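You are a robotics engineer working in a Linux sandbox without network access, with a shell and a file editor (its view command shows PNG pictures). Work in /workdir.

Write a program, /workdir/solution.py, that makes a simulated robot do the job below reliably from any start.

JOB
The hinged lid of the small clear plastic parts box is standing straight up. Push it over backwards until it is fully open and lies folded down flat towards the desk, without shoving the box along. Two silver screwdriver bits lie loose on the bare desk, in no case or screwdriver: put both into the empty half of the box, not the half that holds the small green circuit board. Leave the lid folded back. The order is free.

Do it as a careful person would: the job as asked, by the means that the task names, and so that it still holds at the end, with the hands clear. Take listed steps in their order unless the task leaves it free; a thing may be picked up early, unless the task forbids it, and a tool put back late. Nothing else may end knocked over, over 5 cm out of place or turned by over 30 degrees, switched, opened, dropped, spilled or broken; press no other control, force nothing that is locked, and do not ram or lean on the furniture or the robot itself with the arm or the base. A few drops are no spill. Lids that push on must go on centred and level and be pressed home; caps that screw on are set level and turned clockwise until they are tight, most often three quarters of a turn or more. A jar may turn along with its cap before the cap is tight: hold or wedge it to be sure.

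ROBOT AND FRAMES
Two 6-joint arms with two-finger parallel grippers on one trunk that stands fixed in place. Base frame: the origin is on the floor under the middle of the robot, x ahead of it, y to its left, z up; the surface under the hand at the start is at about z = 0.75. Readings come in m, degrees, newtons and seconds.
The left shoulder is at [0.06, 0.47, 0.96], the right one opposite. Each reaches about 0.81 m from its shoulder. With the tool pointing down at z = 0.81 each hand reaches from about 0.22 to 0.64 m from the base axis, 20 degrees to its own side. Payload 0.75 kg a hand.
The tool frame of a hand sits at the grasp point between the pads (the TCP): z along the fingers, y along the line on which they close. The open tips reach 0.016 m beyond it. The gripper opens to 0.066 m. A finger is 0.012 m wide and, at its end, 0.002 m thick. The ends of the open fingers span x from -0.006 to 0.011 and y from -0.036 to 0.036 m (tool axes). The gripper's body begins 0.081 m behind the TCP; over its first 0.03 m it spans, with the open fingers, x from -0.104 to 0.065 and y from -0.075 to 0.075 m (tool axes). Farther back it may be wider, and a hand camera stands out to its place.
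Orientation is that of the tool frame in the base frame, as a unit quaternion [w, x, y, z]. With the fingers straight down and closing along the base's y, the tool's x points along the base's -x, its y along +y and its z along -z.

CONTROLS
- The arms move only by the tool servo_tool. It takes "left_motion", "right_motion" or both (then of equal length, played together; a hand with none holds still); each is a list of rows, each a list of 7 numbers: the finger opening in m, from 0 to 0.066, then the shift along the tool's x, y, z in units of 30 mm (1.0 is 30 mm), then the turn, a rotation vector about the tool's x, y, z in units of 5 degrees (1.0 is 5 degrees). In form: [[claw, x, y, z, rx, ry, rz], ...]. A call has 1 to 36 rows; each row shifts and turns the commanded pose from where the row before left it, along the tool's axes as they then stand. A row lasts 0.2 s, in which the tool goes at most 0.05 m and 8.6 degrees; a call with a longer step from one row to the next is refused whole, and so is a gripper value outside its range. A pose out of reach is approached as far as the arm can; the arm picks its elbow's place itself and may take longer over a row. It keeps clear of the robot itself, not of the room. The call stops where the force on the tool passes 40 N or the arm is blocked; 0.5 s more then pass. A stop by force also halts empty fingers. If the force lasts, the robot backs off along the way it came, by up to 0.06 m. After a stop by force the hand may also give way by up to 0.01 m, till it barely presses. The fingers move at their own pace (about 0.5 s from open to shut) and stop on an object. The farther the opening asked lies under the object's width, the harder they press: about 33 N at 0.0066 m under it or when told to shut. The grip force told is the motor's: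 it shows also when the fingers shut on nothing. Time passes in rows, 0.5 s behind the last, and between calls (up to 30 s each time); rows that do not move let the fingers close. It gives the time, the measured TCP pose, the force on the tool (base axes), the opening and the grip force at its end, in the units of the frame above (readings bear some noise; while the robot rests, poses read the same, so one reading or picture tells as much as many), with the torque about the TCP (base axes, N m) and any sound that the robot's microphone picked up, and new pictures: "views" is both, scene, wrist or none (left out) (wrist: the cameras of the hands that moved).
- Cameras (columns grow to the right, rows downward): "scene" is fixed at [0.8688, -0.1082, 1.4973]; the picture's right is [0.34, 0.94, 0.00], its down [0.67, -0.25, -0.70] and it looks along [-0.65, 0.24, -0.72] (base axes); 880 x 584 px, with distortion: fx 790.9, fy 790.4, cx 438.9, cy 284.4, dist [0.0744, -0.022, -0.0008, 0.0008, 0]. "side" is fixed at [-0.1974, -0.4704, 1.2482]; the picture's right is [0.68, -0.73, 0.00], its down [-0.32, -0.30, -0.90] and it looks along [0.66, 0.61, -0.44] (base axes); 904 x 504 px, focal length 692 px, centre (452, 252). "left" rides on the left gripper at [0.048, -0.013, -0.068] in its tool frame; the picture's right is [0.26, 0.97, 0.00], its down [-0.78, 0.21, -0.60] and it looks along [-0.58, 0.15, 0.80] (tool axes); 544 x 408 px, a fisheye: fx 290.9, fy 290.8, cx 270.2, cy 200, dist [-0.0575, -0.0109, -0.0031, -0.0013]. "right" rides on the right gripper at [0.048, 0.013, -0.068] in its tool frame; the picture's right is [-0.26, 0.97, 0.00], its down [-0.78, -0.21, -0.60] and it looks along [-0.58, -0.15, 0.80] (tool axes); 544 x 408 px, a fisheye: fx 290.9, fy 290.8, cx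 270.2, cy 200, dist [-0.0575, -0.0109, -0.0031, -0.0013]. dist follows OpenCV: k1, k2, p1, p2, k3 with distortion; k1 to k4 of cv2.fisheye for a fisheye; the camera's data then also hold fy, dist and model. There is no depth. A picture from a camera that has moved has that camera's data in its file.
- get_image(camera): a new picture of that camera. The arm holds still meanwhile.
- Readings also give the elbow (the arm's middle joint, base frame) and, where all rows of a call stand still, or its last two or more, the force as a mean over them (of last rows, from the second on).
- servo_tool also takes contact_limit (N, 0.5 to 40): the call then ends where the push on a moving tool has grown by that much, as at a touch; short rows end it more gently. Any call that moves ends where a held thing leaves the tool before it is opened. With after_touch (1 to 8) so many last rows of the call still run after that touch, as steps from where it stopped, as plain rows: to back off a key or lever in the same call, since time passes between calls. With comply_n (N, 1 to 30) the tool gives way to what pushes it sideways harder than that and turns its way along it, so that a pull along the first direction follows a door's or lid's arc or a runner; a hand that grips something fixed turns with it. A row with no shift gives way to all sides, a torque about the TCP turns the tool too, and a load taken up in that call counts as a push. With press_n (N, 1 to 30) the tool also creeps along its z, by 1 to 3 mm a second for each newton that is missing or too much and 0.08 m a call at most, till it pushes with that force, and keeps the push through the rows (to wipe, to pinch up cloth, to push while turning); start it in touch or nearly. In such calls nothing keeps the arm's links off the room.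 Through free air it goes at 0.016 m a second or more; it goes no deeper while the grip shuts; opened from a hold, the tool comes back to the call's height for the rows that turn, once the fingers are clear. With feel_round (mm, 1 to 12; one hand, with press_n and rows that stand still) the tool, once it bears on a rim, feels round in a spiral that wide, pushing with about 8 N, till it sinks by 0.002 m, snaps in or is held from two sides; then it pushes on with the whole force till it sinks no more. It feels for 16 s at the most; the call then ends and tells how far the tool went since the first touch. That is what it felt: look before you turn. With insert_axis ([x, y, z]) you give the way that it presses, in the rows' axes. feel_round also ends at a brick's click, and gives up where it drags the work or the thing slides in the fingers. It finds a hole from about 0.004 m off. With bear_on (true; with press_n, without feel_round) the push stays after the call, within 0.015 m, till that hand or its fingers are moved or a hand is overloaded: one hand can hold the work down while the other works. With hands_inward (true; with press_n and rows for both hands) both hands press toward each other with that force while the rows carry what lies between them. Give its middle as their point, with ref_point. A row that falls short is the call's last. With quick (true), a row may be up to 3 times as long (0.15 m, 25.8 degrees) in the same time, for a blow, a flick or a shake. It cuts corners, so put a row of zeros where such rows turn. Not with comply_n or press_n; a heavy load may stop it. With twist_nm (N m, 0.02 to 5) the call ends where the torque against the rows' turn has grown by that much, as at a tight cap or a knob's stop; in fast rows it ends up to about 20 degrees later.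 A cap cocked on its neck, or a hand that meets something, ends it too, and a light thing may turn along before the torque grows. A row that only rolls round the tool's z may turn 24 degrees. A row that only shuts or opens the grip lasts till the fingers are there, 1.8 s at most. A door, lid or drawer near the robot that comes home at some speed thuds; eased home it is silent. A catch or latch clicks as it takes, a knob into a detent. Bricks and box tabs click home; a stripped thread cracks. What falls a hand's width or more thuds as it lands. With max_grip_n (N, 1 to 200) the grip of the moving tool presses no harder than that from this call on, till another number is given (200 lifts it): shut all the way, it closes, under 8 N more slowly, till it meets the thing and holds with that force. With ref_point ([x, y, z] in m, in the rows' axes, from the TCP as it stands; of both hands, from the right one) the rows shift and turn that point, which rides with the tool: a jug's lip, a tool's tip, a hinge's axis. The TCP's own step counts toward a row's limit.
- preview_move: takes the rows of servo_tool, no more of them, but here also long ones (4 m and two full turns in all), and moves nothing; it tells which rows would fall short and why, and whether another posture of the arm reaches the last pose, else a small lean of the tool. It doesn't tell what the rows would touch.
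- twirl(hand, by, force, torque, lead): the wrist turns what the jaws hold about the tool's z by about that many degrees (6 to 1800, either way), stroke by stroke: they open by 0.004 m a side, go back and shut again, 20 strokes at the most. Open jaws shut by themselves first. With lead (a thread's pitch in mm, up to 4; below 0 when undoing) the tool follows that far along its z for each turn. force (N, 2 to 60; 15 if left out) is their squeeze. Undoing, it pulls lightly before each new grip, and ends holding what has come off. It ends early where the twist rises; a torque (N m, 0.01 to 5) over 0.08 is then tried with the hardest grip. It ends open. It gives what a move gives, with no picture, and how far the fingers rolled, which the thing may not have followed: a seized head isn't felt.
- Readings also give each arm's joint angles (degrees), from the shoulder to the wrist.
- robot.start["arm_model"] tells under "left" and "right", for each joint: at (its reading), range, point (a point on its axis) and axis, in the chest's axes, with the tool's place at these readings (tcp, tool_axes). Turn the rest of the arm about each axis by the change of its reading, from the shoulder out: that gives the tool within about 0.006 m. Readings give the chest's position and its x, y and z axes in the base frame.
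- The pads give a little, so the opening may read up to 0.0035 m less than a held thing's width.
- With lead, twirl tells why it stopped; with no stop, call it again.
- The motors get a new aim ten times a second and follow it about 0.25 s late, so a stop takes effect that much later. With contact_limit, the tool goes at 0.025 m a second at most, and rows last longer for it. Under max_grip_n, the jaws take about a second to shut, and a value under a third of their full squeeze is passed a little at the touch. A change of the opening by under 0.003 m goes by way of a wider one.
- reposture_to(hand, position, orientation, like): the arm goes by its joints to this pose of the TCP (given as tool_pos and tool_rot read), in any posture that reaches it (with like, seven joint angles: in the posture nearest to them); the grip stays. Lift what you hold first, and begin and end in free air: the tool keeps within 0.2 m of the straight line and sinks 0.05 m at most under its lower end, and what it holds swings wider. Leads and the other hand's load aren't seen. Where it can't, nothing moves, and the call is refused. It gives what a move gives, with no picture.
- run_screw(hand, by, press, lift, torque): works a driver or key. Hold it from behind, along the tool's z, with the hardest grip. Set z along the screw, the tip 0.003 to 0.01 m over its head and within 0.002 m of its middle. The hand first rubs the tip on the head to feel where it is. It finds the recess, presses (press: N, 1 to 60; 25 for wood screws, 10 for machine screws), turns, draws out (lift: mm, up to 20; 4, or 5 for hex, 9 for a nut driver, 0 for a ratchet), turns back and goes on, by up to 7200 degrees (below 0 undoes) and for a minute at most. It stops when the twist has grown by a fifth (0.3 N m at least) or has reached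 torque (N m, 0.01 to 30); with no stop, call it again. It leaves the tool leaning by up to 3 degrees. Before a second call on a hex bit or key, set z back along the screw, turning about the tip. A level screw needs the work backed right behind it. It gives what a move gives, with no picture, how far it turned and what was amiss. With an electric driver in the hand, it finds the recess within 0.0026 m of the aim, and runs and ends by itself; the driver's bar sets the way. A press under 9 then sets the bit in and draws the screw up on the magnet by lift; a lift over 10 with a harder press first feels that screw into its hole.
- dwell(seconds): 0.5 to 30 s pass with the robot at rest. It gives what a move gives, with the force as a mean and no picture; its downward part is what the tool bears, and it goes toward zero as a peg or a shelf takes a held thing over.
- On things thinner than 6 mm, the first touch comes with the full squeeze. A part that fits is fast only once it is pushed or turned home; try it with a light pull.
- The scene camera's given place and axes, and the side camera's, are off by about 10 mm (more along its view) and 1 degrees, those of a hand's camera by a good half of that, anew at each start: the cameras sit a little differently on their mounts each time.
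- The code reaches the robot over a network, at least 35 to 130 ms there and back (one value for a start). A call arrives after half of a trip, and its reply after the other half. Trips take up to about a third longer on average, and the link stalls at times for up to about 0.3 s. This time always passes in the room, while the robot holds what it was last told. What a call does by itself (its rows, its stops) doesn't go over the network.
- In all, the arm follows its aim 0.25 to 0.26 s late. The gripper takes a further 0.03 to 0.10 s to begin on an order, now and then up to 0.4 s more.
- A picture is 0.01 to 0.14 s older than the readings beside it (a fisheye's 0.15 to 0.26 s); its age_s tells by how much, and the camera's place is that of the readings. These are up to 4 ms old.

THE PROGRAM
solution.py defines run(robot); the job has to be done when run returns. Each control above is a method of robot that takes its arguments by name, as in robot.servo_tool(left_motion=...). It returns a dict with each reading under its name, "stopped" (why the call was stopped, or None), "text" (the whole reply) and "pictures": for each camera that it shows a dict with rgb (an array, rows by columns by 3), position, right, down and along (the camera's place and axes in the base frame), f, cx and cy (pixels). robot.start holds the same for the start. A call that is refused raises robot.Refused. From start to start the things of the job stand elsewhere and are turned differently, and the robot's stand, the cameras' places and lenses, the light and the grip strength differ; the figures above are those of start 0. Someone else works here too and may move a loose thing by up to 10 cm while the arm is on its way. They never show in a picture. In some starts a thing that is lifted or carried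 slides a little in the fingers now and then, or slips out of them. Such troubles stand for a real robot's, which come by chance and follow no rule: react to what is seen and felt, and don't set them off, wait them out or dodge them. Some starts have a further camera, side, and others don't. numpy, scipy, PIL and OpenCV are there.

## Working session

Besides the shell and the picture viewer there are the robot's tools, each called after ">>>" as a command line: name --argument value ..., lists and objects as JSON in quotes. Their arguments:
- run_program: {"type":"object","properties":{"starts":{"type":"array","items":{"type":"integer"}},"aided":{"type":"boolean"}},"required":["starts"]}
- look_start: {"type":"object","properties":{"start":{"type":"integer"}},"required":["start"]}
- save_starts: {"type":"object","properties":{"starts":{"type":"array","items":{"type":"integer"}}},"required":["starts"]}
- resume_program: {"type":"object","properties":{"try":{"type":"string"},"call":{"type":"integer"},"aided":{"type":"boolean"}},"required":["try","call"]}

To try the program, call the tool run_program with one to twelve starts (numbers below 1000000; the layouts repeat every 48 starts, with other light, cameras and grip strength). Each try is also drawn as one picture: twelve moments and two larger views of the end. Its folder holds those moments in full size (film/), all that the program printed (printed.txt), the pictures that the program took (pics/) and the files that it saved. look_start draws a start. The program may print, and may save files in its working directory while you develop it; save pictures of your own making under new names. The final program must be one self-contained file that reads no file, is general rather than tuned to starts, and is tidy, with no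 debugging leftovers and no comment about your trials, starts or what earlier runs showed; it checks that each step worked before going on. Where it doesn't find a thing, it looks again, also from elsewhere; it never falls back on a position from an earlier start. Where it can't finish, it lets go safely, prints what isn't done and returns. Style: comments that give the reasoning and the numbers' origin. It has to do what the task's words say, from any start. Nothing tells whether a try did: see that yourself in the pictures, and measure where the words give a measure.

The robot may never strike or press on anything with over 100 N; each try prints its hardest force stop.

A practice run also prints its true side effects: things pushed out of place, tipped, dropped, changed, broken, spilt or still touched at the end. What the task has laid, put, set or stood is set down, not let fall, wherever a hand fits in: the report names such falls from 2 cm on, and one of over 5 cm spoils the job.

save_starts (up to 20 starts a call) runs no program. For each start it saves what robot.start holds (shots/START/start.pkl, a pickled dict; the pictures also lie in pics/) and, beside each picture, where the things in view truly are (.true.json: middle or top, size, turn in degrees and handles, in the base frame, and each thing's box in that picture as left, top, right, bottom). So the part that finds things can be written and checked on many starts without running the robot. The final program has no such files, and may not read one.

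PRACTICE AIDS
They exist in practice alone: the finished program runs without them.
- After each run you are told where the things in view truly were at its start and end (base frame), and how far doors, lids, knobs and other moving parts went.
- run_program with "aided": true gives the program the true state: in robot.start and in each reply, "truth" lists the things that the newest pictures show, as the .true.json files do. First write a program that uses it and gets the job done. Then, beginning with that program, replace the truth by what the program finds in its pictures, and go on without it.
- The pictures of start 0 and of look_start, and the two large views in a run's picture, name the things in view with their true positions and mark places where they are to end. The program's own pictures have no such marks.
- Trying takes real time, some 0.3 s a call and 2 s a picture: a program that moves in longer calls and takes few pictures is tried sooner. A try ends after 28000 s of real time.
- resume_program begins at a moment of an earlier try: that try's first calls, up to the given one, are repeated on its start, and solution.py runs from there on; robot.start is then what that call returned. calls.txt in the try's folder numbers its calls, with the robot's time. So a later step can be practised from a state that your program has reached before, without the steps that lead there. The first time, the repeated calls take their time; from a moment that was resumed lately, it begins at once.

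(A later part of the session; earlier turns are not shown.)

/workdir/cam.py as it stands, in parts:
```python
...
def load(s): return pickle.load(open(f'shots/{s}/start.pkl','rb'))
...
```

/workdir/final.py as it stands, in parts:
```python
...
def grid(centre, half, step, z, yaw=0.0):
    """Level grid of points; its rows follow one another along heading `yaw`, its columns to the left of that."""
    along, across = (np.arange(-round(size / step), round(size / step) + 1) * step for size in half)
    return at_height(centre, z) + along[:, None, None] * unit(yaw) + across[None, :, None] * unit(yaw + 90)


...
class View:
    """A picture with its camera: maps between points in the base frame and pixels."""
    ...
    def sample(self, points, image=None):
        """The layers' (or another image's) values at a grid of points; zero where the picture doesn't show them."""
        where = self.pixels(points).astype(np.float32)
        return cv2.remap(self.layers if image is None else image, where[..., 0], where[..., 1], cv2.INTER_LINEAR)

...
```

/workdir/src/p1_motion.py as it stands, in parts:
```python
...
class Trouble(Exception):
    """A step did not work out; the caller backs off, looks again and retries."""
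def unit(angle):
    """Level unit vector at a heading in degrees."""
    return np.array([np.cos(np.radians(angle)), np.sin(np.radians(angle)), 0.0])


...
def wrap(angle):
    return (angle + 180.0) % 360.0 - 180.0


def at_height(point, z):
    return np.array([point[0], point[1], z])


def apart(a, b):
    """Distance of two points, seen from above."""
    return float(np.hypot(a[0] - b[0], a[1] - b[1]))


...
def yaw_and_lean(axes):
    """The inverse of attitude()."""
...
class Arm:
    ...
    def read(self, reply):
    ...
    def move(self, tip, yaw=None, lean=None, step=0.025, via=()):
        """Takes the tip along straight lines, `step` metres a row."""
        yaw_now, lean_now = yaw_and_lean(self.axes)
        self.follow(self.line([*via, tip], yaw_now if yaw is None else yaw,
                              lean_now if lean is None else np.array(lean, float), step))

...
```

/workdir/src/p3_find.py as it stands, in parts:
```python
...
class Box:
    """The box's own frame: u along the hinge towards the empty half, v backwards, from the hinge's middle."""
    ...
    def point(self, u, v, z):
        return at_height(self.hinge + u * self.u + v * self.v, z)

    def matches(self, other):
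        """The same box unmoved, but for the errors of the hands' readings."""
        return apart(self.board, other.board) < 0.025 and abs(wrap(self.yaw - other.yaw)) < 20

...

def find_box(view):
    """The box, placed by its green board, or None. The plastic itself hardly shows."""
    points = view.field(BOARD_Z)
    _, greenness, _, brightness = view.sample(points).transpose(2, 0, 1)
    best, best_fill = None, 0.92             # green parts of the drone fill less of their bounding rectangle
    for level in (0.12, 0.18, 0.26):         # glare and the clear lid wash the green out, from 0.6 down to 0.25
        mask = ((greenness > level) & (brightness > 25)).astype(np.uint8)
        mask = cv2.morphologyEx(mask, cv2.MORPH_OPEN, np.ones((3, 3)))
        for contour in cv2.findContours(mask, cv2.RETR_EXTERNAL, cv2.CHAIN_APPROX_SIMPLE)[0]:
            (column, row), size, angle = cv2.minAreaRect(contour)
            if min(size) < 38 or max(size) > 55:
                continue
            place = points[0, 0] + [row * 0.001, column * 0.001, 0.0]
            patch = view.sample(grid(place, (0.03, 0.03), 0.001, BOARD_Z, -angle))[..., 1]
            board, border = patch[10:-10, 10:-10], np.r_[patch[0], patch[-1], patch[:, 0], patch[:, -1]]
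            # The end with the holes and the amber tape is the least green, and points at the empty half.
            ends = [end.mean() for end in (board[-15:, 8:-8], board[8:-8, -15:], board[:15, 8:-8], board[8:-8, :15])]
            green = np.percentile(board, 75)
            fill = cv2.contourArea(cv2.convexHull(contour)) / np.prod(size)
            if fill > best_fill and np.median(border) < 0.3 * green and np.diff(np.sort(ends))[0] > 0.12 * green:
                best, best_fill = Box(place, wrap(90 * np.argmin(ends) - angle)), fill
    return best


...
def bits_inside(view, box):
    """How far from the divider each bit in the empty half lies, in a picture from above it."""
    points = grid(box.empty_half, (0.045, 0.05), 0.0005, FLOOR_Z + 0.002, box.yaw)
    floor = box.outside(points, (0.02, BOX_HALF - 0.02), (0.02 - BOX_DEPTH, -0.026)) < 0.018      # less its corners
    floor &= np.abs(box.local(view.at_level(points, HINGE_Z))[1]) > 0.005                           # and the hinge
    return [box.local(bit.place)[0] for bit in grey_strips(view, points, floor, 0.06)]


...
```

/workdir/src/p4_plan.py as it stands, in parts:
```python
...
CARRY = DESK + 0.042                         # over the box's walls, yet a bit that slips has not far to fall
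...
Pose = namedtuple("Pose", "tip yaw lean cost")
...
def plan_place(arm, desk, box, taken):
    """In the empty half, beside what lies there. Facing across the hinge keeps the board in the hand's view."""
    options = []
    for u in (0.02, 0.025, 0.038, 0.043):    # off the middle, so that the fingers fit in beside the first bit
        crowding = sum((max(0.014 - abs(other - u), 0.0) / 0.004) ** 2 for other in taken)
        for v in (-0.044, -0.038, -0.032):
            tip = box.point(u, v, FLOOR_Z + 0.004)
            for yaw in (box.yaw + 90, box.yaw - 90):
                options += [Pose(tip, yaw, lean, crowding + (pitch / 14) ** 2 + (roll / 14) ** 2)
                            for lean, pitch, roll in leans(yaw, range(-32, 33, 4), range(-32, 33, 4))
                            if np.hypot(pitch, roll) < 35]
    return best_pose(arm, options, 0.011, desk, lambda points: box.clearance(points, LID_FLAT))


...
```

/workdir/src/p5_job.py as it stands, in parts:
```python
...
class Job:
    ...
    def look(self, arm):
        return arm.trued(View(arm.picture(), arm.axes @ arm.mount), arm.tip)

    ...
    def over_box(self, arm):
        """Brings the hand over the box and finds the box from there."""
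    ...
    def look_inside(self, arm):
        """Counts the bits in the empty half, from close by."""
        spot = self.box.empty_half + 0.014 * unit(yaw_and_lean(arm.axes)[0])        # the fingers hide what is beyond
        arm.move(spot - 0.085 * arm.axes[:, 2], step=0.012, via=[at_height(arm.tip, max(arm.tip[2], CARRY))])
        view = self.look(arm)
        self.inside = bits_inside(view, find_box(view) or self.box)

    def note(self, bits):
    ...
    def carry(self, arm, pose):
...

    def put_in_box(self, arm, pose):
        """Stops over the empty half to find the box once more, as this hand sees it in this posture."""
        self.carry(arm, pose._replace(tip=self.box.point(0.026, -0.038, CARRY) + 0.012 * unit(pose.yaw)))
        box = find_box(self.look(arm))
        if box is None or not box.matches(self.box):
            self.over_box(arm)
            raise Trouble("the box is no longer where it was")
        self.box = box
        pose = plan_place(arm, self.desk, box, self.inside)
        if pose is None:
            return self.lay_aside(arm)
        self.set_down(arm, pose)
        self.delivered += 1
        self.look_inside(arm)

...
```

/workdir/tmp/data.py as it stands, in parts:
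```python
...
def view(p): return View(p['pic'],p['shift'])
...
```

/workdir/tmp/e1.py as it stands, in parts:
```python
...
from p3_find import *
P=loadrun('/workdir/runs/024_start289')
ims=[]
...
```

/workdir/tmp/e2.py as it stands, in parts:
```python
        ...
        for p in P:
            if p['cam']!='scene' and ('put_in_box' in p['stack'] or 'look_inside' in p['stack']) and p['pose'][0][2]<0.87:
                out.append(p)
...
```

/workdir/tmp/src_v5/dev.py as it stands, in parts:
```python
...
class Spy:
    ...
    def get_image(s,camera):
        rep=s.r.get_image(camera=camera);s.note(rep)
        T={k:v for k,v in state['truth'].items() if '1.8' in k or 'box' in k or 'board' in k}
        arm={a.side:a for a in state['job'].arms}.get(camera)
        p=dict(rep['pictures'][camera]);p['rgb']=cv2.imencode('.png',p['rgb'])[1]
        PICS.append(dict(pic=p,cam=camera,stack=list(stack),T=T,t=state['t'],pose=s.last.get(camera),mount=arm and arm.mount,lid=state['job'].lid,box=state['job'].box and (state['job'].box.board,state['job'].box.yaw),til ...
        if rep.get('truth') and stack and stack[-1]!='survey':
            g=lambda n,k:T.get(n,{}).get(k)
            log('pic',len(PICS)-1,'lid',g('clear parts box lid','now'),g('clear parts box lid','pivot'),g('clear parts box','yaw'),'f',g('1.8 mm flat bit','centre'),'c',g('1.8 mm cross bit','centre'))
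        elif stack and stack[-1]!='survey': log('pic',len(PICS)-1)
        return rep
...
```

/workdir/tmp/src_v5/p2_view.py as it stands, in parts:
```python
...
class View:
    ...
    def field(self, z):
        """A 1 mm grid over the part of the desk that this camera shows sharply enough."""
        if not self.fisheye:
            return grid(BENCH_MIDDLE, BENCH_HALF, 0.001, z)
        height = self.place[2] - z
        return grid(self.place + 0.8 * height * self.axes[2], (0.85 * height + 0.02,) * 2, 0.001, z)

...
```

View /workdir/tmp/a.png

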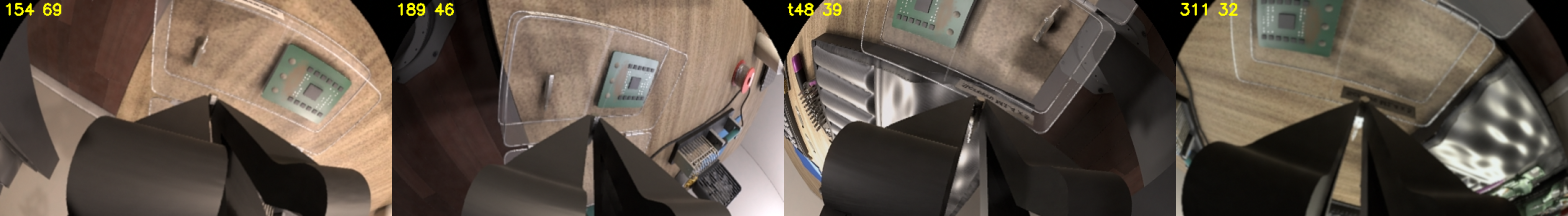

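```bash
cd /workdir/tmp; cat > e4.py <<'EOF'
from data import *
import p3_find as F, p2_view as V
import inspect as I
P=pickle.load(open('e2.pkl','rb'))
src=I.getsource(F.find_box).replace('> 55','> 70').replace("            if fill >","            print('   ',level,np.round(size),round(fill,2),round(np.median(border)/green,2),np.round(np.array(ends)/green,2))\n            if fill >")
ns=dict(vars(F));exec(src,ns)
def field(self,z):
    height = self.place[2] - z
    return grid(self.place + 0.8 * height * self.axes[2], (max(0.85 * height + 0.02,0.13),) * 2, 0.001, z)
V.View.field=field
for p in P:
    if (p['run'][4:],p['i']) in [('start154', 69), ('start189', 46),('start289', 60), ('start289', 62), ('start289', 66), ('start289', 68)]:
        p['pic']['rgb']=cv2.imdecode(p['pic']['rgb'],1);print(p['run'],p['i'],yaw_and_lean(p['pose'][1]));ns['find_box'](view(p))
EOF
python e4.py
```

```text
018_start154 69 (np.float64(-72.22837021162783), array([ -2.56865878, -28.05593354]))
    0.12 [50. 47.] 0.96 0.14 [0.66 0.85 0.94 0.55]
    0.18 [48. 46.] 0.94 0.13 [0.63 0.82 0.93 0.55]
019_start189 46 (np.float64(-111.30617576611111), array([ 25.64224156, -13.49435999]))
    0.12 [45. 50.] 0.93 0.12 [0.85 0.78 0.66 1.05]
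    0.18 [44. 49.] 0.93 0.12 [0.85 0.78 0.67 1.05]
024_start289 60 (np.float64(-87.23019415611594), array([ -0.25029521, -30.338301  ]))
    0.12 [54. 57.] 0.9 0.07 [0.91 0.84 0.74 0.55]
    0.18 [53. 56.] 0.84 0.07 [0.91 0.84 0.75 0.55]
024_start289 62 (np.float64(-86.4518382823642), array([ -1.03790231, -32.82234376]))
    0.12 [55. 55.] 0.91 0.06 [0.92 0.62 0.74 0.62]
    0.18 [53. 54.] 0.92 0.06 [0.9  0.62 0.73 0.63]
024_start289 66 (np.float64(-85.93336866117123), array([ -0.11279657, -33.89925832]))
    0.12 [52. 55.] 0.92 0.01 [0.88 0.4  0.69 0.62]
    0.18 [50. 54.] 0.94 0.02 [0.87 0.42 0.68 0.64]
024_start289 68 (np.float64(-86.9674021991935), array([ -0.63394731, -31.86188299]))
    0.12 [57. 54.] 0.92 0.09 [0.93 0.9  0.84 0.63]
    0.18 [53. 55.] 0.91 0.09 [0.91 0.89 0.82 0.63]
```

```bash
cd /workdir/tmp; cat > e5.py <<'EOF'
from data import *
import p3_find as F
P=pickle.load(open('e2.pkl','rb'))
D=[]
for p in P:
    if p['stack'][-1]!='put_in_box': continue
    p['pic']['rgb']=cv2.imdecode(p['pic']['rgb'],1);b=F.find_box(view(p))
    if b: D.append(apart(b.board,p['box'][0]))
print(np.round(np.sort(D)[-12:],3))
EOF
python e5.py; grep -E "<inside|> set_down|pic .*" ../runs/024_start332/dev.txt | grep -B1 -E "<inside" | cut -c1-200
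```

```text
[0.011 0.011 0.012 0.012 0.013 0.015 0.016 0.018 0.019 0.02  0.02  0.023]
 129.2     pic 31 lid 170.0 [0.429, -0.076, 0.773] -161.0 f [0.349, -0.177, 0.752] c [0.397, -0.069, 0.754]
 129.2    <inside [0.022, 0.047]
--
 188.8     pic 40 lid 170.0 [0.429, -0.076, 0.773] -161.0 f [0.386, -0.059, 0.754] c [0.397, -0.068, 0.754]
 188.8    <inside [0.037]
```

```bash
cd /workdir/tmp; cat > e6.py <<'EOF'
from data import *
import p3_find as F
P=pickle.load(open('e2.pkl','rb'))
ims=[]
rows=[]
for p in P:
    if p['stack'][-1]!='look_inside': continue
    p['pic']['rgb']=cv2.imdecode(p['pic']['rgb'],1);v=view(p);b=F.find_box(v) or F.Box(*p['box'])
    n=len(F.bits_inside(v,b))
    T=p['T'];true=None
    if 'clear parts box*' in T and '1.8 mm flat bit' in T:
        c=np.array(T['clear parts box*'].get('top') or T['clear parts box*']['centre'])
        true=sum(apart(np.array(T[k]['centre']),c)<0.035 for k in ('1.8 mm flat bit','1.8 mm cross bit') if k in T)
    rows.append((true,n))
    if true is not None and n!=true:
        print(p['run'],p['i'],true,n)
        pts=grid(b.empty_half,(0.045,0.05),0.0005,F.FLOOR_Z+0.002,b.yaw)
        im=v.sample(pts,v.rgb).astype(np.uint8).copy();cv2.putText(im,'%s %d/%d'%(p['run'][9:],n,true),(2,12),0,0.45,(255,255,0),1);ims.append(im)
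from collections import Counter
print(Counter(rows))
while len(ims)%6: ims.append(ims[0]*0)
cv2.imwrite('a.png',cv2.resize(np.vstack([np.hstack(ims[k:k+6]) for k in range(0,len(ims),6)])[...,::-1],None,fx=1.3,fy=1.3))
EOF
python e6.py
```

```text
017_start127 47 1 2
017_start152 42 1 2
019_start189 40 1 2
020_start79 41 1 2
024_start332 31 1 2
024_start332 40 2 1
Counter({(2, 2): 45, (1, 1): 44, (None, 1): 12, (None, 2): 12, (1, 2): 5, (2, 1): 1})
```

View /workdir/tmp/a.png

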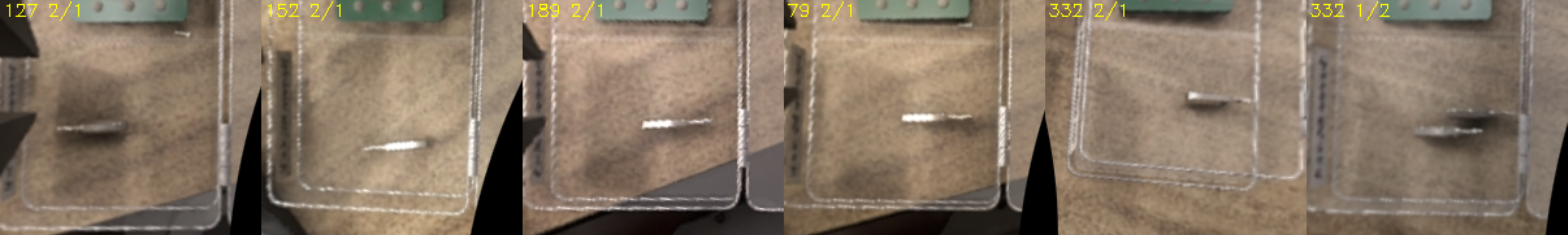

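```bash
cd /workdir; python - <<'EOF'
import re
def sub(f,a,b):
    s=open(f).read(); assert s.count(a)==1,(f,a,s.count(a)); open(f,'w').write(s.replace(a,b))
sub('src/p2_view.py','''        return grid(self.place + 0.8 * height * self.axes[2], (0.85 * height + 0.02,) * 2, 0.001, z)''',
'''        return grid(self.place + 0.8 * height * self.axes[2], (0.85 * max(height, 0.13) + 0.02,) * 2, 0.001, z)''')
sub('src/p3_find.py','''    def matches(self, other):
        """The same box unmoved, but for the errors of the hands' readings."""
        return apart(self.board, other.board) < 0.025 and abs(wrap(self.yaw - other.yaw)) < 20''',
'''    def matches(self, other, within=0.025):
        """The same box unmoved, but for the errors of the hands' readings."""
        return apart(self.board, other.board) < within and abs(wrap(self.yaw - other.yaw)) < 20''')
sub('src/p5_job.py','''        """Counts the bits in the empty half, from close by."""
        spot = self.box.empty_half + 0.014 * unit(yaw_and_lean(arm.axes)[0])        # the fingers hide what is beyond
        arm.move(spot - 0.085 * arm.axes[:, 2], step=0.012, via=[at_height(arm.tip, max(arm.tip[2], CARRY))])
        view = self.look(arm)
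        self.inside = bits_inside(view, find_box(view) or self.box)
''','''        """Counts the bits in the empty half from close by; once more if one is missing, as a shadow may hide it."""
        for beyond, distance in ((0.014, 0.085), (0.035, 0.115)):        # the camera sees what is short of the fingers
            spot = self.box.empty_half + beyond * unit(yaw_and_lean(arm.axes)[0])
            arm.move(spot - distance * arm.axes[:, 2], step=0.012, via=[at_height(arm.tip, max(arm.tip[2], CARRY))])
            view = self.look(arm)
            self.inside = bits_inside(view, find_box(view) or self.box)
            if len(self.inside) >= self.delivered:
                break
''')
sub('src/p5_job.py','''    def put_in_box(self, arm, pose):
        """Stops over the empty half to find the box once more, as this hand sees it in this posture."""
        self.carry(arm, pose._replace(tip=self.box.point(0.026, -0.038, CARRY) + 0.012 * unit(pose.yaw)))
        box = find_box(self.look(arm))
        if box is None or not box.matches(self.box):
            self.over_box(arm)
            raise Trouble("the box is no longer where it was")
        self.box = box
        pose = plan_place(arm, self.desk, box, self.inside)
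''','''    def box_from_close(self, arm):
        """The box as this hand sees it in this posture; leaning, the hand is up to 35 mm from where it is read."""
        for _ in range(4):
            box = find_box(self.look(arm))
            if box and box.matches(self.box, 0.04):
                return box
            arm.move(arm.tip - 0.02 * arm.axes[:, 2], step=0.012)        # moves glare and the picture's edge aside
        self.over_box(arm)
        raise Trouble("the box is no longer where it was")

    def put_in_box(self, arm, pose):
        """Stops over the empty half to find the box once more, then sets the bit down on its floor."""
        self.carry(arm, pose._replace(tip=self.box.point(0.026, -0.038, CARRY) + 0.012 * unit(pose.yaw)))
        self.box = self.box_from_close(arm)
        pose = plan_place(arm, self.desk, self.box, self.inside)
''')
EOF
awk 'length>120{print FILENAME": "FNR}' src/p*.py; python build.py dev; cat build.py
```

```text
import sys
HEAD='''"""Folds the parts box's lid back and puts the two loose screwdriver bits into the box's empty half.

Everything is found in the hand cameras' pictures: the box by its green board, the bits as steel-grey strips on
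bare wood. The program looks, does the next thing that is still to be done, checks it, and looks again.
"""
import copy
from collections import namedtuple

import cv2
import numpy as np
from scipy.ndimage import binary_opening, distance_transform_edt, gaussian_filter1d, map_coordinates, maximum_filter1d
from scipy.optimize import least_squares
from scipy.sparse import coo_matrix
from scipy.sparse.csgraph import dijkstra
from scipy.spatial.transform import Rotation
'''
parts=[('p1_motion','Motion'),('p2_view','Pictures'),('p3_find','Finding the box, the lid and the bits'),('p4_plan','Planning'),('p5_job','The job')]
out=HEAD
for name,title in parts:
    s=open(f'/workdir/src/{name}.py').read()
    s=s.split('# ---8<---\n')[1] if '---8<---' in s else s.split('import Rotation\n')[1]
    out+=('\n' if name=='p1_motion' else '\n\n')+f'# ==== {title}\n\n'+s.strip('\n')+'\n'
open('/workdir/final.py','w').write(out)
if 'dev' in sys.argv: open('/workdir/solution.py','w').write("import sys;sys.path.insert(0,'/workdir/src')\nfrom dev import run\n")
else: open('/workdir/solution.py','w').write(out)
```

```bash
cd /workdir; python - <<'EOF'
def sub(f,a,b):
    s=open(f).read(); assert s.count(a)==1,(f,a,s.count(a)); open(f,'w').write(s.replace(a,b))
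sub('src/p4_plan.py','''    """In the empty half, beside what lies there. Facing across the hinge keeps the board in the hand's view."""
    options = []
''','''    """In the empty half, beside what lies there. Facing across the hinge keeps the board in the hand's view.

    The hand's error changes as it rolls, so it rather keeps the heading from which it has seen the box.
    """
    options, facing = [], yaw_and_lean(arm.axes)[0]
''')
sub('src/p4_plan.py','''                options += [Pose(tip, yaw, lean, crowding + (pitch / 14) ** 2 + (roll / 14) ** 2)
''','''                cost = crowding + abs(wrap(yaw - facing)) / 180
                options += [Pose(tip, yaw, lean, cost + (pitch / 14) ** 2 + (roll / 14) ** 2)
''')
EOF
awk 'length>120{print FILENAME": "FNR}' src/p*.py; python build.py dev
```

```text
(no output)
```

>>> run_program --starts '[289,332,311,154,189,48]' --aided true

```text
start 289: the program ran to its end; ended at 325 s after 221 calls; force stops 0; side effects: none; picture: runs/025_start289/film.png
truly, at the start (base frame, m): clear parts box lid middle [0.393, -0.148, 0.811], turned to 94.8 degrees (shut 0.0, open 170.0); 1.8 mm flat bit middle [0.349, -0.177, 0.752], turned -60.0 degrees; clear parts box top [0.362, -0.108, 0.752], turned -178.0 degrees; 1.8 mm cross bit middle [0.556, 0.254, 0.752], turned 174.0 degrees; tool roll pocket flap middle [0.377, 0.091, 0.758], turned to -0.0 degrees (shut 150.0, open 0.0); rear right second propeller blade middle [0.313, 0.214, 0.8], turned to -0.0 degrees (shut 0.0, open 360.0); pry tool middle [0.411, 0.162, 0.771], turned -90.0 degrees; front right second propeller blade middle [0.446, 0.232, 0.821], turned to -0.0 degrees (shut 0.0, open 360.0); rear right first propeller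 blade middle [0.339, 0.248, 0.8], turned to 0.0 degrees (shut 0.0, open 360.0); small bit case middle [0.458, 0.12, 0.757], turned -61.0 degrees; rear right motor middle [0.312, 0.247, 0.794], turned to 0.0 degrees (shut 0.0, open 360.0); battery door middle [0.341, 0.207, 0.76], turned to -0.0 degrees (shut 75.0, open 0.0); 3.2 mm hex bit middle [0.493, 0.104, 0.765], turned -61.0 degrees; drone top cover middle [0.411, 0.213, 0.766], turned 97.0 degrees; front right motor middle [0.438, 0.262, 0.815], turned to 0.0 degrees (shut 0.0, open 360.0); 2.7 mm hex bit middle [0.489, 0.132, 0.765], turned -61.0 degrees
truly, at the end (base frame, m): clear parts box lid middle [0.395, -0.184, 0.78], turned to 170.0 degrees (shut 0.0, open 170.0); 1.8 mm flat bit middle [0.369, -0.126, 0.754], turned 8.0 degrees; clear parts box top [0.361, -0.11, 0.752], turned -177.0 degrees; 1.8 mm cross bit middle [0.357, -0.13, 0.754], turned 5.0 degrees; front left second propeller blade middle [0.409, 0.409, 0.821], turned to 0.0 degrees (shut 0.0, open 360.0); front left first propeller blade middle [0.41, 0.419, 0.819], turned to 0.0 degrees (shut 0.0, open 360.0); rear left first propeller blade middle [0.303, 0.402, 0.799], turned to 0.0 degrees (shut 0.0, open 360.0); chipped propeller blade middle [0.283, 0.398, 0.8], turned to -0.0 degrees (shut 0.0, open 360.0); front left motor middle [0.421, 0.438, 0.814], turned to -0.0 degrees (shut 0.0, open 360.0); soldering station middle [0.385, -0.3, 0.796], turned 90.0 degrees; camera drone middle [0.387, 0.344, 0.789], turned -87.0 degrees; rear left motor middle [0.292, 0.427, 0.793], turned to 0.0 degrees (shut 0.0, open 360.0); rear left drone arm middle [0.307, 0.409, 0.784], turned to 0.0 degrees (shut 0.0, open 100.0); front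 left drone arm middle [0.417, 0.424, 0.8], turned to 0.0 degrees (shut 0.0, open 100.0); 6 mm nut driver bit middle [0.3, 0.357, 0.767], turned -89.0 degrees; 5 mm nut driver bit middle [0.301, 0.366, 0.767], turned -89.0 degrees
truly, parts that move: clear parts box lid turns from 0 (shut) to 170 (open) degrees: 94.8 at the start, 66.1 to 170 on the way, 170 at the end; tool roll pocket flap turns from 150 (shut) to 0 (open) degrees: -0 at the start, -0 to -0 on the way, -0 at the end; rear right second propeller blade turns from 0 (shut) to 360 (open) degrees: -0 at the start, -0 to -0 on the way, -0 at the end; front right second propeller blade turns from 0 (shut) to 360 (open) degrees: -0 at the start, -0 to -0 on the way, -0 at the end; rear right first propeller blade turns from 0 (shut) to 360 (open) degrees: 0 at the start, 0 to 0 on the way, 0 at the end; rear right motor turns from 0 (shut) to 360 (open) degrees: 0 at the start, 0 to 0 on the way, 0 at the end; battery door turns from 75 (shut) to 0 (open) degrees: -0 at the start, -0 to -0 on the way, -0 at the end; front right motor turns from 0 (shut) to 360 (open) degrees: 0 at the start, 0 to 0 on the way, 0 at the end
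Done: the lid lies flat and both bits are in the box.

start 332: the program ran to its end; ended at 214 s after 148 calls; force stops 0; side effects: none; picture: runs/025_start332/film.png
truly, at the start (base frame, m): clear parts box lid middle [0.429, -0.078, 0.811], turned to 94.8 degrees (shut 0.0, open 170.0); 1.8 mm flat bit middle [0.349, -0.177, 0.752], turned -60.0 degrees; clear parts box top [0.388, -0.048, 0.752], turned -162.0 degrees; 1.8 mm cross bit middle [0.556, 0.254, 0.752], turned 174.0 degrees; front right second propeller blade middle [0.446, 0.232, 0.821], turned to -0.0 degrees (shut 0.0, open 360.0); front right motor middle [0.438, 0.262, 0.815], turned to 0.0 degrees (shut 0.0, open 360.0); rear right second propeller blade middle [0.313, 0.214, 0.8], turned to -0.0 degrees (shut 0.0, open 360.0); pry tool middle [0.411, 0.162, 0.771], turned -90.0 degrees; rear right first propeller blade middle [0.339, 0.248, 0.8], turned to 0.0 degrees (shut 0.0, open 360.0); front right first propeller blade middle [0.463, 0.27, 0.821], turned to -0.0 degrees (shut 0.0, open 360.0); screw of the rear right second propeller blade middle [0.316, 0.24, 0.801], turned -90.0 degrees; front right drone arm middle [0.432, 0.276, 0.801], turned to 0.0 degrees (shut 0.0, open 100.0); drone top cover middle [0.411, 0.213, 0.766], turned 97.0 degrees; rear right motor middle [0.312, 0.247, 0.794], turned to 0.0 degrees (shut 0.0, open 360.0); tool roll pocket flap middle [0.377, 0.091, 0.758], turned to -0.0 degrees (shut 150.0, open 0.0); battery door middle [0.341, 0.207, 0.76], turned to -0.0 degrees (shut 75.0, open 0.0)
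truly, at the end (base frame, m): clear parts box lid middle [0.442, -0.111, 0.78], turned to 170.0 degrees (shut 0.0, open 170.0); 1.8 mm flat bit middle [0.382, -0.049, 0.754], turned 21.0 degrees; clear parts box top [0.391, -0.047, 0.752], turned -163.0 degrees; 1.8 mm cross bit middle [0.399, -0.063, 0.754], turned 15.0 degrees; front left second propeller blade middle [0.409, 0.409, 0.821], turned to 0.0 degrees (shut 0.0, open 360.0); front left first propeller blade middle [0.41, 0.419, 0.819], turned to 0.0 degrees (shut 0.0, open 360.0); rear left first propeller blade middle [0.303, 0.402, 0.799], turned to 0.0 degrees (shut 0.0, open 360.0); chipped propeller blade middle [0.283, 0.398, 0.8], turned to -0.0 degrees (shut 0.0, open 360.0); front left motor middle [0.421, 0.438, 0.814], turned to -0.0 degrees (shut 0.0, open 360.0); camera drone middle [0.387, 0.344, 0.789], turned -87.0 degrees; soldering station middle [0.385, -0.3, 0.796], turned 90.0 degrees; rear left motor middle [0.292, 0.427, 0.793], turned to 0.0 degrees (shut 0.0, open 360.0); rear left drone arm middle [0.307, 0.409, 0.784], turned to 0.0 degrees (shut 0.0, open 100.0); front left drone arm middle [0.417, 0.424, 0.8], turned to 0.0 degrees (shut 0.0, open 100.0); 6 mm nut driver bit middle [0.3, 0.357, 0.767], turned -89.0 degrees; 5 mm nut driver bit middle [0.301, 0.366, 0.767], turned -89.0 degrees
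truly, parts that move: clear parts box lid turns from 0 (shut) to 170 (open) degrees: 94.8 at the start, 94.8 to 170 on the way, 170 at the end; front right second propeller blade turns from 0 (shut) to 360 (open) degrees: -0 at the start, -0 to -0 on the way, -0 at the end; front right motor turns from 0 (shut) to 360 (open) degrees: 0 at the start, 0 to 0 on the way, 0 at the end; rear right second propeller blade turns from 0 (shut) to 360 (open) degrees: -0 at the start, -0 to -0 on the way, -0 at the end; rear right first propeller blade turns from 0 (shut) to 360 (open) degrees: 0 at the start, 0 to 0 on the way, 0 at the end; front right first propeller blade turns from 0 (shut) to 360 (open) degrees: -0 at the start, -0 to -0 on the way, -0 at the end; front right drone arm turns from 0 (shut) to 100 (open) degrees: 0 at the start, 0 to 0 on the way, 0 at the end; rear right motor turns from 0 (shut) to 360 (open) degrees: 0 at the start, 0 to 0 on the way, 0 at the end
Done: the lid lies flat and both bits are in the box.

start 311: the program ran to its end; ended at 258 s after 174 calls; force stops 0; side effects: none; picture: runs/025_start311/film.png
truly, at the start (base frame, m): clear parts box lid middle [0.298, -0.064, 0.811], turned to 95.4 degrees (shut 0.0, open 170.0); 1.8 mm flat bit middle [0.349, -0.177, 0.752], turned -60.0 degrees; clear parts box top [0.332, -0.026, 0.752], turned 103.0 degrees; 1.8 mm cross bit middle [0.556, 0.254, 0.752], turned 174.0 degrees; rear right second propeller blade middle [0.313, 0.214, 0.8], turned to -0.0 degrees (shut 0.0, open 360.0); rear right first propeller blade middle [0.339, 0.248, 0.8], turned to 0.0 degrees (shut 0.0, open 360.0); screw of the rear right first propeller blade middle [0.312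, 0.248, 0.801], turned -90.0 degrees; front right second propeller blade middle [0.446, 0.232, 0.821], turned to -0.0 degrees (shut 0.0, open 360.0); rear right motor middle [0.312, 0.247, 0.794], turned to 0.0 degrees (shut 0.0, open 360.0); pry tool middle [0.411, 0.162, 0.771], turned -90.0 degrees; tool roll pocket flap middle [0.377, 0.091, 0.758], turned to -0.0 degrees (shut 150.0, open 0.0); front right motor middle [0.438, 0.262, 0.815], turned to 0.0 degrees (shut 0.0, open 360.0); battery door middle [0.341, 0.207, 0.76], turned to -0.0 degrees (shut 75.0, open 0.0); rear right drone arm middle [0.323, 0.269, 0.785], turned to 0.0 degrees (shut 0.0, open 100.0); drone top cover middle [0.411, 0.213, 0.766], turned 97.0 degrees; front right first propeller blade middle [0.463, 0.27, 0.821], turned to -0.0 degrees (shut 0.0, open 360.0)
truly, at the end (base frame, m): clear parts box lid middle [0.265, -0.075, 0.78], turned to 170.0 degrees (shut 0.0, open 170.0); 1.8 mm flat bit middle [0.313, -0.023, 0.754], turned -75.0 degrees; clear parts box top [0.332, -0.029, 0.752], turned 102.0 degrees; 1.8 mm cross bit middle [0.316, -0.034, 0.754], turned 103.0 degrees; front left second propeller blade middle [0.409, 0.409, 0.821], turned to 0.0 degrees (shut 0.0, open 360.0); front left first propeller blade middle [0.41, 0.419, 0.819], turned to 0.0 degrees (shut 0.0, open 360.0); rear left first propeller blade middle [0.303, 0.402, 0.799], turned to 0.0 degrees (shut 0.0, open 360.0); chipped propeller blade middle [0.283, 0.398, 0.8], turned to -0.0 degrees (shut 0.0, open 360.0); front left motor middle [0.421, 0.438, 0.814], turned to -0.0 degrees (shut 0.0, open 360.0); rear left motor middle [0.292, 0.427, 0.793], turned to 0.0 degrees (shut 0.0, open 360.0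); camera drone middle [0.387, 0.344, 0.789], turned -87.0 degrees; rear left drone arm middle [0.307, 0.409, 0.784], turned to 0.0 degrees (shut 0.0, open 100.0); soldering station middle [0.385, -0.3, 0.796], turned 90.0 degrees; front left drone arm middle [0.417, 0.424, 0.8], turned to 0.0 degrees (shut 0.0, open 100.0); 6 mm nut driver bit middle [0.3, 0.357, 0.767], turned -89.0 degrees; 5 mm nut driver bit middle [0.301, 0.366, 0.767], turned -89.0 degrees
truly, parts that move: clear parts box lid turns from 0 (shut) to 170 (open) degrees: 95.4 at the start, 95.4 to 170 on the way, 170 at the end; rear right second propeller blade turns from 0 (shut) to 360 (open) degrees: -0 at the start, -0 to -0 on the way, -0 at the end; rear right first propeller blade turns from 0 (shut) to 360 (open) degrees: 0 at the start, 0 to 0 on the way, 0 at the end; front right second propeller blade turns from 0 (shut) to 360 (open) degrees: -0 at the start, -0 to -0 on the way, -0 at the end; rear right motor turns from 0 (shut) to 360 (open) degrees: 0 at the start, 0 to 0 on the way, 0 at the end; tool roll pocket flap turns from 150 (shut) to 0 (open) degrees: -0 at the start, -0 to -0 on the way, -0 at the end; front right motor turns from 0 (shut) to 360 (open) degrees: 0 at the start, 0 to 0 on the way, 0 at the end; battery door turns from 75 (shut) to 0 (open) degrees: -0 at the start, -0 to -0 on the way, -0 at the end
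Setback: the box is no longer where it was.
Done: the lid lies flat and both bits are in the box.

start 154: the program ran to its end; ended at 312 s after 216 calls; force stops 0; side effects: none; picture: runs/025_start154/film.png
truly, at the start (base frame, m): clear parts box lid middle [0.371, -0.148, 0.811], turned to 95.0 degrees (shut 0.0, open 170.0); 1.8 mm flat bit middle [0.349, -0.227, 0.752], turned -60.0 degrees; clear parts box top [0.329, -0.119, 0.752], turned -159.0 degrees; 1.8 mm cross bit middle [0.556, 0.204, 0.752], turned 174.0 degrees; rear right second propeller blade middle [0.313, 0.164, 0.8], turned to -0.0 degrees (shut 0.0, open 360.0); tool roll pocket flap middle [0.377, 0.041, 0.758], turned to -0.0 degrees (shut 150.0, open 0.0); pry tool middle [0.411, 0.112, 0.771], turned -90.0 degrees; front right second propeller blade middle [0.446, 0.182, 0.821], turned to -0.0 degrees (shut 0.0, open 360.0); rear right first propeller blade middle [0.339, 0.198, 0.8], turned to 0.0 degrees (shut 0.0, open 360.0); rear right motor middle [0.312, 0.197, 0.794], turned to 0.0 degrees (shut 0.0, open 360.0); battery door middle [0.341, 0.157, 0.76], turned to -0.0 degrees (shut 75.0, open 0.0); front right motor middle [0.438, 0.212, 0.815], turned to 0.0 degrees (shut 0.0, open 360.0); drone top cover middle [0.411, 0.163, 0.766], turned 97.0 degrees; small bit case middle [0.458, 0.07, 0.757], turned -61.0 degrees; soldering station middle [0.385, -0.35, 0.796], turned 90.0 degrees; rear right drone arm middle [0.323, 0.219, 0.785], turned to 0.0 degrees (shut 0.0, open 100.0)
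truly, at the end (base frame, m): clear parts box lid middle [0.388, -0.178, 0.78], turned to 170.0 degrees (shut 0.0, open 170.0); 1.8 mm flat bit middle [0.339, -0.119, 0.754], turned 21.0 degrees; clear parts box top [0.335, -0.117, 0.752], turned -160.0 degrees; 1.8 mm cross bit middle [0.324, -0.131, 0.754], turned 13.0 degrees; front left second propeller blade middle [0.409, 0.359, 0.821], turned to 0.0 degrees (shut 0.0, open 360.0); front left first propeller blade middle [0.41, 0.369, 0.819], turned to 0.0 degrees (shut 0.0, open 360.0); rear left first propeller blade middle [0.303, 0.352, 0.799], turned to 0.0 degrees (shut 0.0, open 360.0); chipped propeller blade middle [0.283, 0.348, 0.8], turned to -0.0 degrees (shut 0.0, open 360.0); front left motor middle [0.421, 0.388, 0.814], turned to -0.0 degrees (shut 0.0, open 360.0); rear left motor middle [0.292, 0.377, 0.793], turned to 0.0 degrees (shut 0.0, open 360.0); soldering station middle [0.385, -0.35, 0.796], turned 90.0 degrees; rear left drone arm middle [0.307, 0.359, 0.784], turned to 0.0 degrees (shut 0.0, open 100.0); front left drone arm middle [0.417, 0.374, 0.8], turned to 0.0 degrees (shut 0.0, open 100.0); camera drone middle [0.387, 0.294, 0.789], turned -87.0 degrees; 4.8 mm nut driver bit middle [0.302, 0.325, 0.767], turned -89.0 degrees; 5 mm nut driver bit middle [0.301, 0.316, 0.767], turned -89.0 degrees
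truly, parts that move: clear parts box lid turns from 0 (shut) to 170 (open) degrees: 95 at the start, 65 to 170 on the way, 170 at the end; rear right second propeller blade turns from 0 (shut) to 360 (open) degrees: -0 at the start, -0 to -0 on the way, -0 at the end; tool roll pocket flap turns from 150 (shut) to 0 (open) degrees: -0 at the start, -0 to -0 on the way, -0 at the end; front right second propeller blade turns from 0 (shut) to 360 (open) degrees: -0 at the start, -0 to -0 on the way, -0 at the end; rear right first propeller blade turns from 0 (shut) to 360 (open) degrees: 0 at the start, 0 to 0 on the way, 0 at the end; rear right motor turns from 0 (shut) to 360 (open) degrees: 0 at the start, 0 to 0 on the way, 0 at the end; battery door turns from 75 (shut) to 0 (open) degrees: -0 at the start, -0 to -0 on the way, -0 at the end; front right motor turns from 0 (shut) to 360 (open) degrees: 0 at the start, 0 to 0 on the way, 0 at the end
Done: the lid lies flat and both bits are in the box.

start 189: the program ran to its end; ended at 294 s after 210 calls; force stops 0; side effects: none; picture: runs/025_start189/film.png
truly, at the start (base frame, m): clear parts box lid middle [0.382, -0.142, 0.811], turned to 95.0 degrees (shut 0.0, open 170.0); 1.8 mm flat bit middle [0.399, -0.227, 0.752], turned -60.0 degrees; clear parts box top [0.369, -0.093, 0.752], turned 159.0 degrees; 1.8 mm cross bit middle [0.606, 0.204, 0.752], turned 174.0 degrees; soldering station middle [0.435, -0.35, 0.796], turned 90.0 degrees; rear right second propeller blade middle [0.363, 0.164, 0.8], turned to -0.0 degrees (shut 0.0, open 360.0); temperature dial middle [0.503, -0.33, 0.775], turned to -0.0 degrees (shut -60.0, open 60.0); soldering station power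 button middle [0.494, -0.381, 0.783], slid to -0.0 (shut 0.0, open 0.002); rear right motor middle [0.362, 0.197, 0.794], turned to 0.0 degrees (shut 0.0, open 360.0); rear right first propeller blade middle [0.389, 0.198, 0.8], turned to 0.0 degrees (shut 0.0, open 360.0); spare motor board middle [0.426, -0.117, 0.755], turned -110.0 degrees; clear parts box middle [0.397, -0.103, 0.761], turned 159.0 degrees; tool roll pocket flap middle [0.427, 0.041, 0.758], turned to -0.0 degrees (shut 150.0, open 0.0); battery door middle [0.391, 0.157, 0.76], turned to -0.0 degrees (shut 75.0, open 0.0); rear right drone arm middle [0.373, 0.219, 0.785], turned to 0.0 degrees (shut 0.0, open 100.0); pry tool middle [0.461, 0.112, 0.771], turned -90.0 degrees
truly, at the end (base frame, m): clear parts box lid middle [0.37, -0.175, 0.78], turned to 170.0 degrees (shut 0.0, open 170.0); 1.8 mm flat bit middle [0.369, -0.113, 0.754], turned -11.0 degrees; clear parts box top [0.369, -0.093, 0.752], turned 159.0 degrees; 1.8 mm cross bit middle [0.386, -0.09, 0.754], turned 160.0 degrees; chipped propeller blade middle [0.333, 0.348, 0.8], turned to -0.0 degrees (shut 0.0, open 360.0); rear left first propeller blade middle [0.353, 0.352, 0.799], turned to 0.0 degrees (shut 0.0, open 360.0); rear left motor middle [0.342, 0.377, 0.793], turned to 0.0 degrees (shut 0.0, open 360.0); rear left drone arm middle [0.357, 0.359, 0.784], turned to 0.0 degrees (shut 0.0, open 100.0); front left second propeller blade middle [0.459, 0.359, 0.821], turned to 0.0 degrees (shut 0.0, open 360.0); front left first propeller blade middle [0.46, 0.369, 0.819], turned to 0.0 degrees (shut 0.0, open 360.0); soldering station middle [0.435, -0.35, 0.796], turned 90.0 degrees; 4.8 mm nut driver bit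 middle [0.352, 0.325, 0.767], turned -89.0 degrees; front left motor middle [0.471, 0.388, 0.814], turned to -0.0 degrees (shut 0.0, open 360.0); 5 mm nut driver bit middle [0.351, 0.316, 0.767], turned -89.0 degrees; 6 mm nut driver bit middle [0.35, 0.307, 0.767], turned -89.0 degrees; 5.5 mm nut driver bit middle [0.351, 0.298, 0.767], turned -89.0 degrees
truly, parts that move: clear parts box lid turns from 0 (shut) to 170 (open) degrees: 95 at the start, 64.2 to 170 on the way, 170 at the end; rear right second propeller blade turns from 0 (shut) to 360 (open) degrees: -0 at the start, -0 to -0 on the way, -0 at the end; temperature dial turns from -60 (shut) to 60 (open) degrees: -0 at the start, -0 to -0 on the way, -0 at the end; soldering station power button slides from 0 (shut) to 2 (open) mm: -0 at the start, -0 to -0 on the way, -0 at the end; rear right motor turns from 0 (shut) to 360 (open) degrees: 0 at the start, 0 to 0 on the way, 0 at the end; rear right first propeller blade turns from 0 (shut) to 360 (open) degrees: 0 at the start, 0 to 0 on the way, 0 at the end; tool roll pocket flap turns from 150 (shut) to 0 (open) degrees: -0 at the start, -0 to -0 on the way, -0 at the end; battery door turns from 75 (shut) to 0 (open) degrees: -0 at the start, -0 to -0 on the way, -0 at the end
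Done: the lid lies flat and both bits are in the box.

start 48: the program ran to its end; ended at 288 s after 190 calls; force stops 0; side effects: none; picture: runs/025_start48/film.png
truly, at the start (base frame, m): clear parts box lid middle [0.344, -0.057, 0.811], turned to 95.8 degrees (shut 0.0, open 170.0); 1.8 mm flat bit middle [0.349, -0.177, 0.752], turned -60.0 degrees; clear parts box top [0.313, -0.012, 0.754], turned -179.0 degrees; 1.8 mm cross bit middle [0.556, 0.254, 0.752], turned 174.0 degrees; rear right second propeller blade middle [0.312, 0.213, 0.799], turned to -0.0 degrees (shut 0.0, open 360.0); front right second propeller blade middle [0.446, 0.232, 0.821], turned to -0.0 degrees (shut 0.0, open 360.0); rear right first propeller blade middle [0.339, 0.248, 0.799], turned to 0.0 degrees (shut 0.0, open 360.0); rear right motor middle [0.312, 0.247, 0.793], turned to -0.0 degrees (shut 0.0, open 360.0); pry tool middle [0.411, 0.162, 0.77], turned -90.0 degrees; front right motor middle [0.438, 0.262, 0.815], turned to -0.0 degrees (shut 0.0, open 360.0); tool roll pocket flap middle [0.377, 0.091, 0.758], turned to -0.0 degrees (shut 150.0, open 0.0); battery door middle [0.341, 0.207, 0.76], turned to -0.0 degrees (shut 75.0, open 0.0); front right first propeller blade middle [0.462, 0.27, 0.821], turned to -0.0 degrees (shut 0.0, open 360.0); rear right drone arm middle [0.323, 0.268, 0.785], turned to -0.0 degrees (shut 0.0, open 100.0); soldering station middle [0.385, -0.3, 0.796], turned 90.0 degrees; drone top cover middle [0.411, 0.213, 0.766], turned 97.0 degrees
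truly, at the end (base frame, m): clear parts box lid middle [0.347, -0.088, 0.78], turned to 169.4 degrees (shut 0.0, open 170.0); 1.8 mm flat bit middle [0.325, -0.023, 0.754], turned 0.0 degrees; clear parts box top [0.316, -0.012, 0.752], turned -179.0 degrees; 1.8 mm cross bit middle [0.306, -0.013, 0.754], turned -177.0 degrees; front left second propeller blade middle [0.409, 0.41, 0.821], turned to 0.0 degrees (shut 0.0, open 360.0); rear left first propeller blade middle [0.302, 0.402, 0.799], turned to -0.0 degrees (shut 0.0, open 360.0); front left first propeller blade middle [0.409, 0.42, 0.819], turned to -0.0 degrees (shut 0.0, open 360.0); chipped propeller blade middle [0.282, 0.399, 0.8], turned to -0.0 degrees (shut 0.0, open 360.0); rear left motor middle [0.292, 0.428, 0.793], turned to -0.0 degrees (shut 0.0, open 360.0); camera drone middle [0.386, 0.345, 0.789], turned -86.0 degrees; front left motor middle [0.42, 0.439, 0.814], turned to -0.0 degrees (shut 0.0, open 360.0); rear left drone arm middle [0.306, 0.409, 0.784], turned to 0.0 degrees (shut 0.0, open 100.0); soldering station middle [0.385, -0.3, 0.796], turned 90.0 degrees; front left drone arm middle [0.417, 0.425, 0.8], turned to 0.0 degrees (shut 0.0, open 100.0); 6 mm nut driver bit middle [0.3, 0.357, 0.767], turned -89.0 degrees; 5 mm nut driver bit middle [0.301, 0.366, 0.767], turned -89.0 degrees
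truly, parts that move: clear parts box lid turns from 0 (shut) to 170 (open) degrees: 95.8 at the start, 95.8 to 170 on the way, 169.4 at the end; rear right second propeller blade turns from 0 (shut) to 360 (open) degrees: -0 at the start, -0 to -0 on the way, -0 at the end; front right second propeller blade turns from 0 (shut) to 360 (open) degrees: -0 at the start, -0 to -0 on the way, -0 at the end; rear right first propeller blade turns from 0 (shut) to 360 (open) degrees: 0 at the start, 0 to 0 on the way, 0 at the end; rear right motor turns from 0 (shut) to 360 (open) degrees: -0 at the start, -0 to -0 on the way, -0 at the end; front right motor turns from 0 (shut) to 360 (open) degrees: -0 at the start, -0 to -0 on the way, -0 at the end; tool roll pocket flap turns from 150 (shut) to 0 (open) degrees: -0 at the start, -0 to -0 on the way, -0 at the end; battery door turns from 75 (shut) to 0 (open) degrees: -0 at the start, -0 to -0 on the way, -0 at the end
Setback: the fingers missed the bit.
Setback: the box is no longer where it was.
Done: the lid lies flat and both bits are in the box.
```

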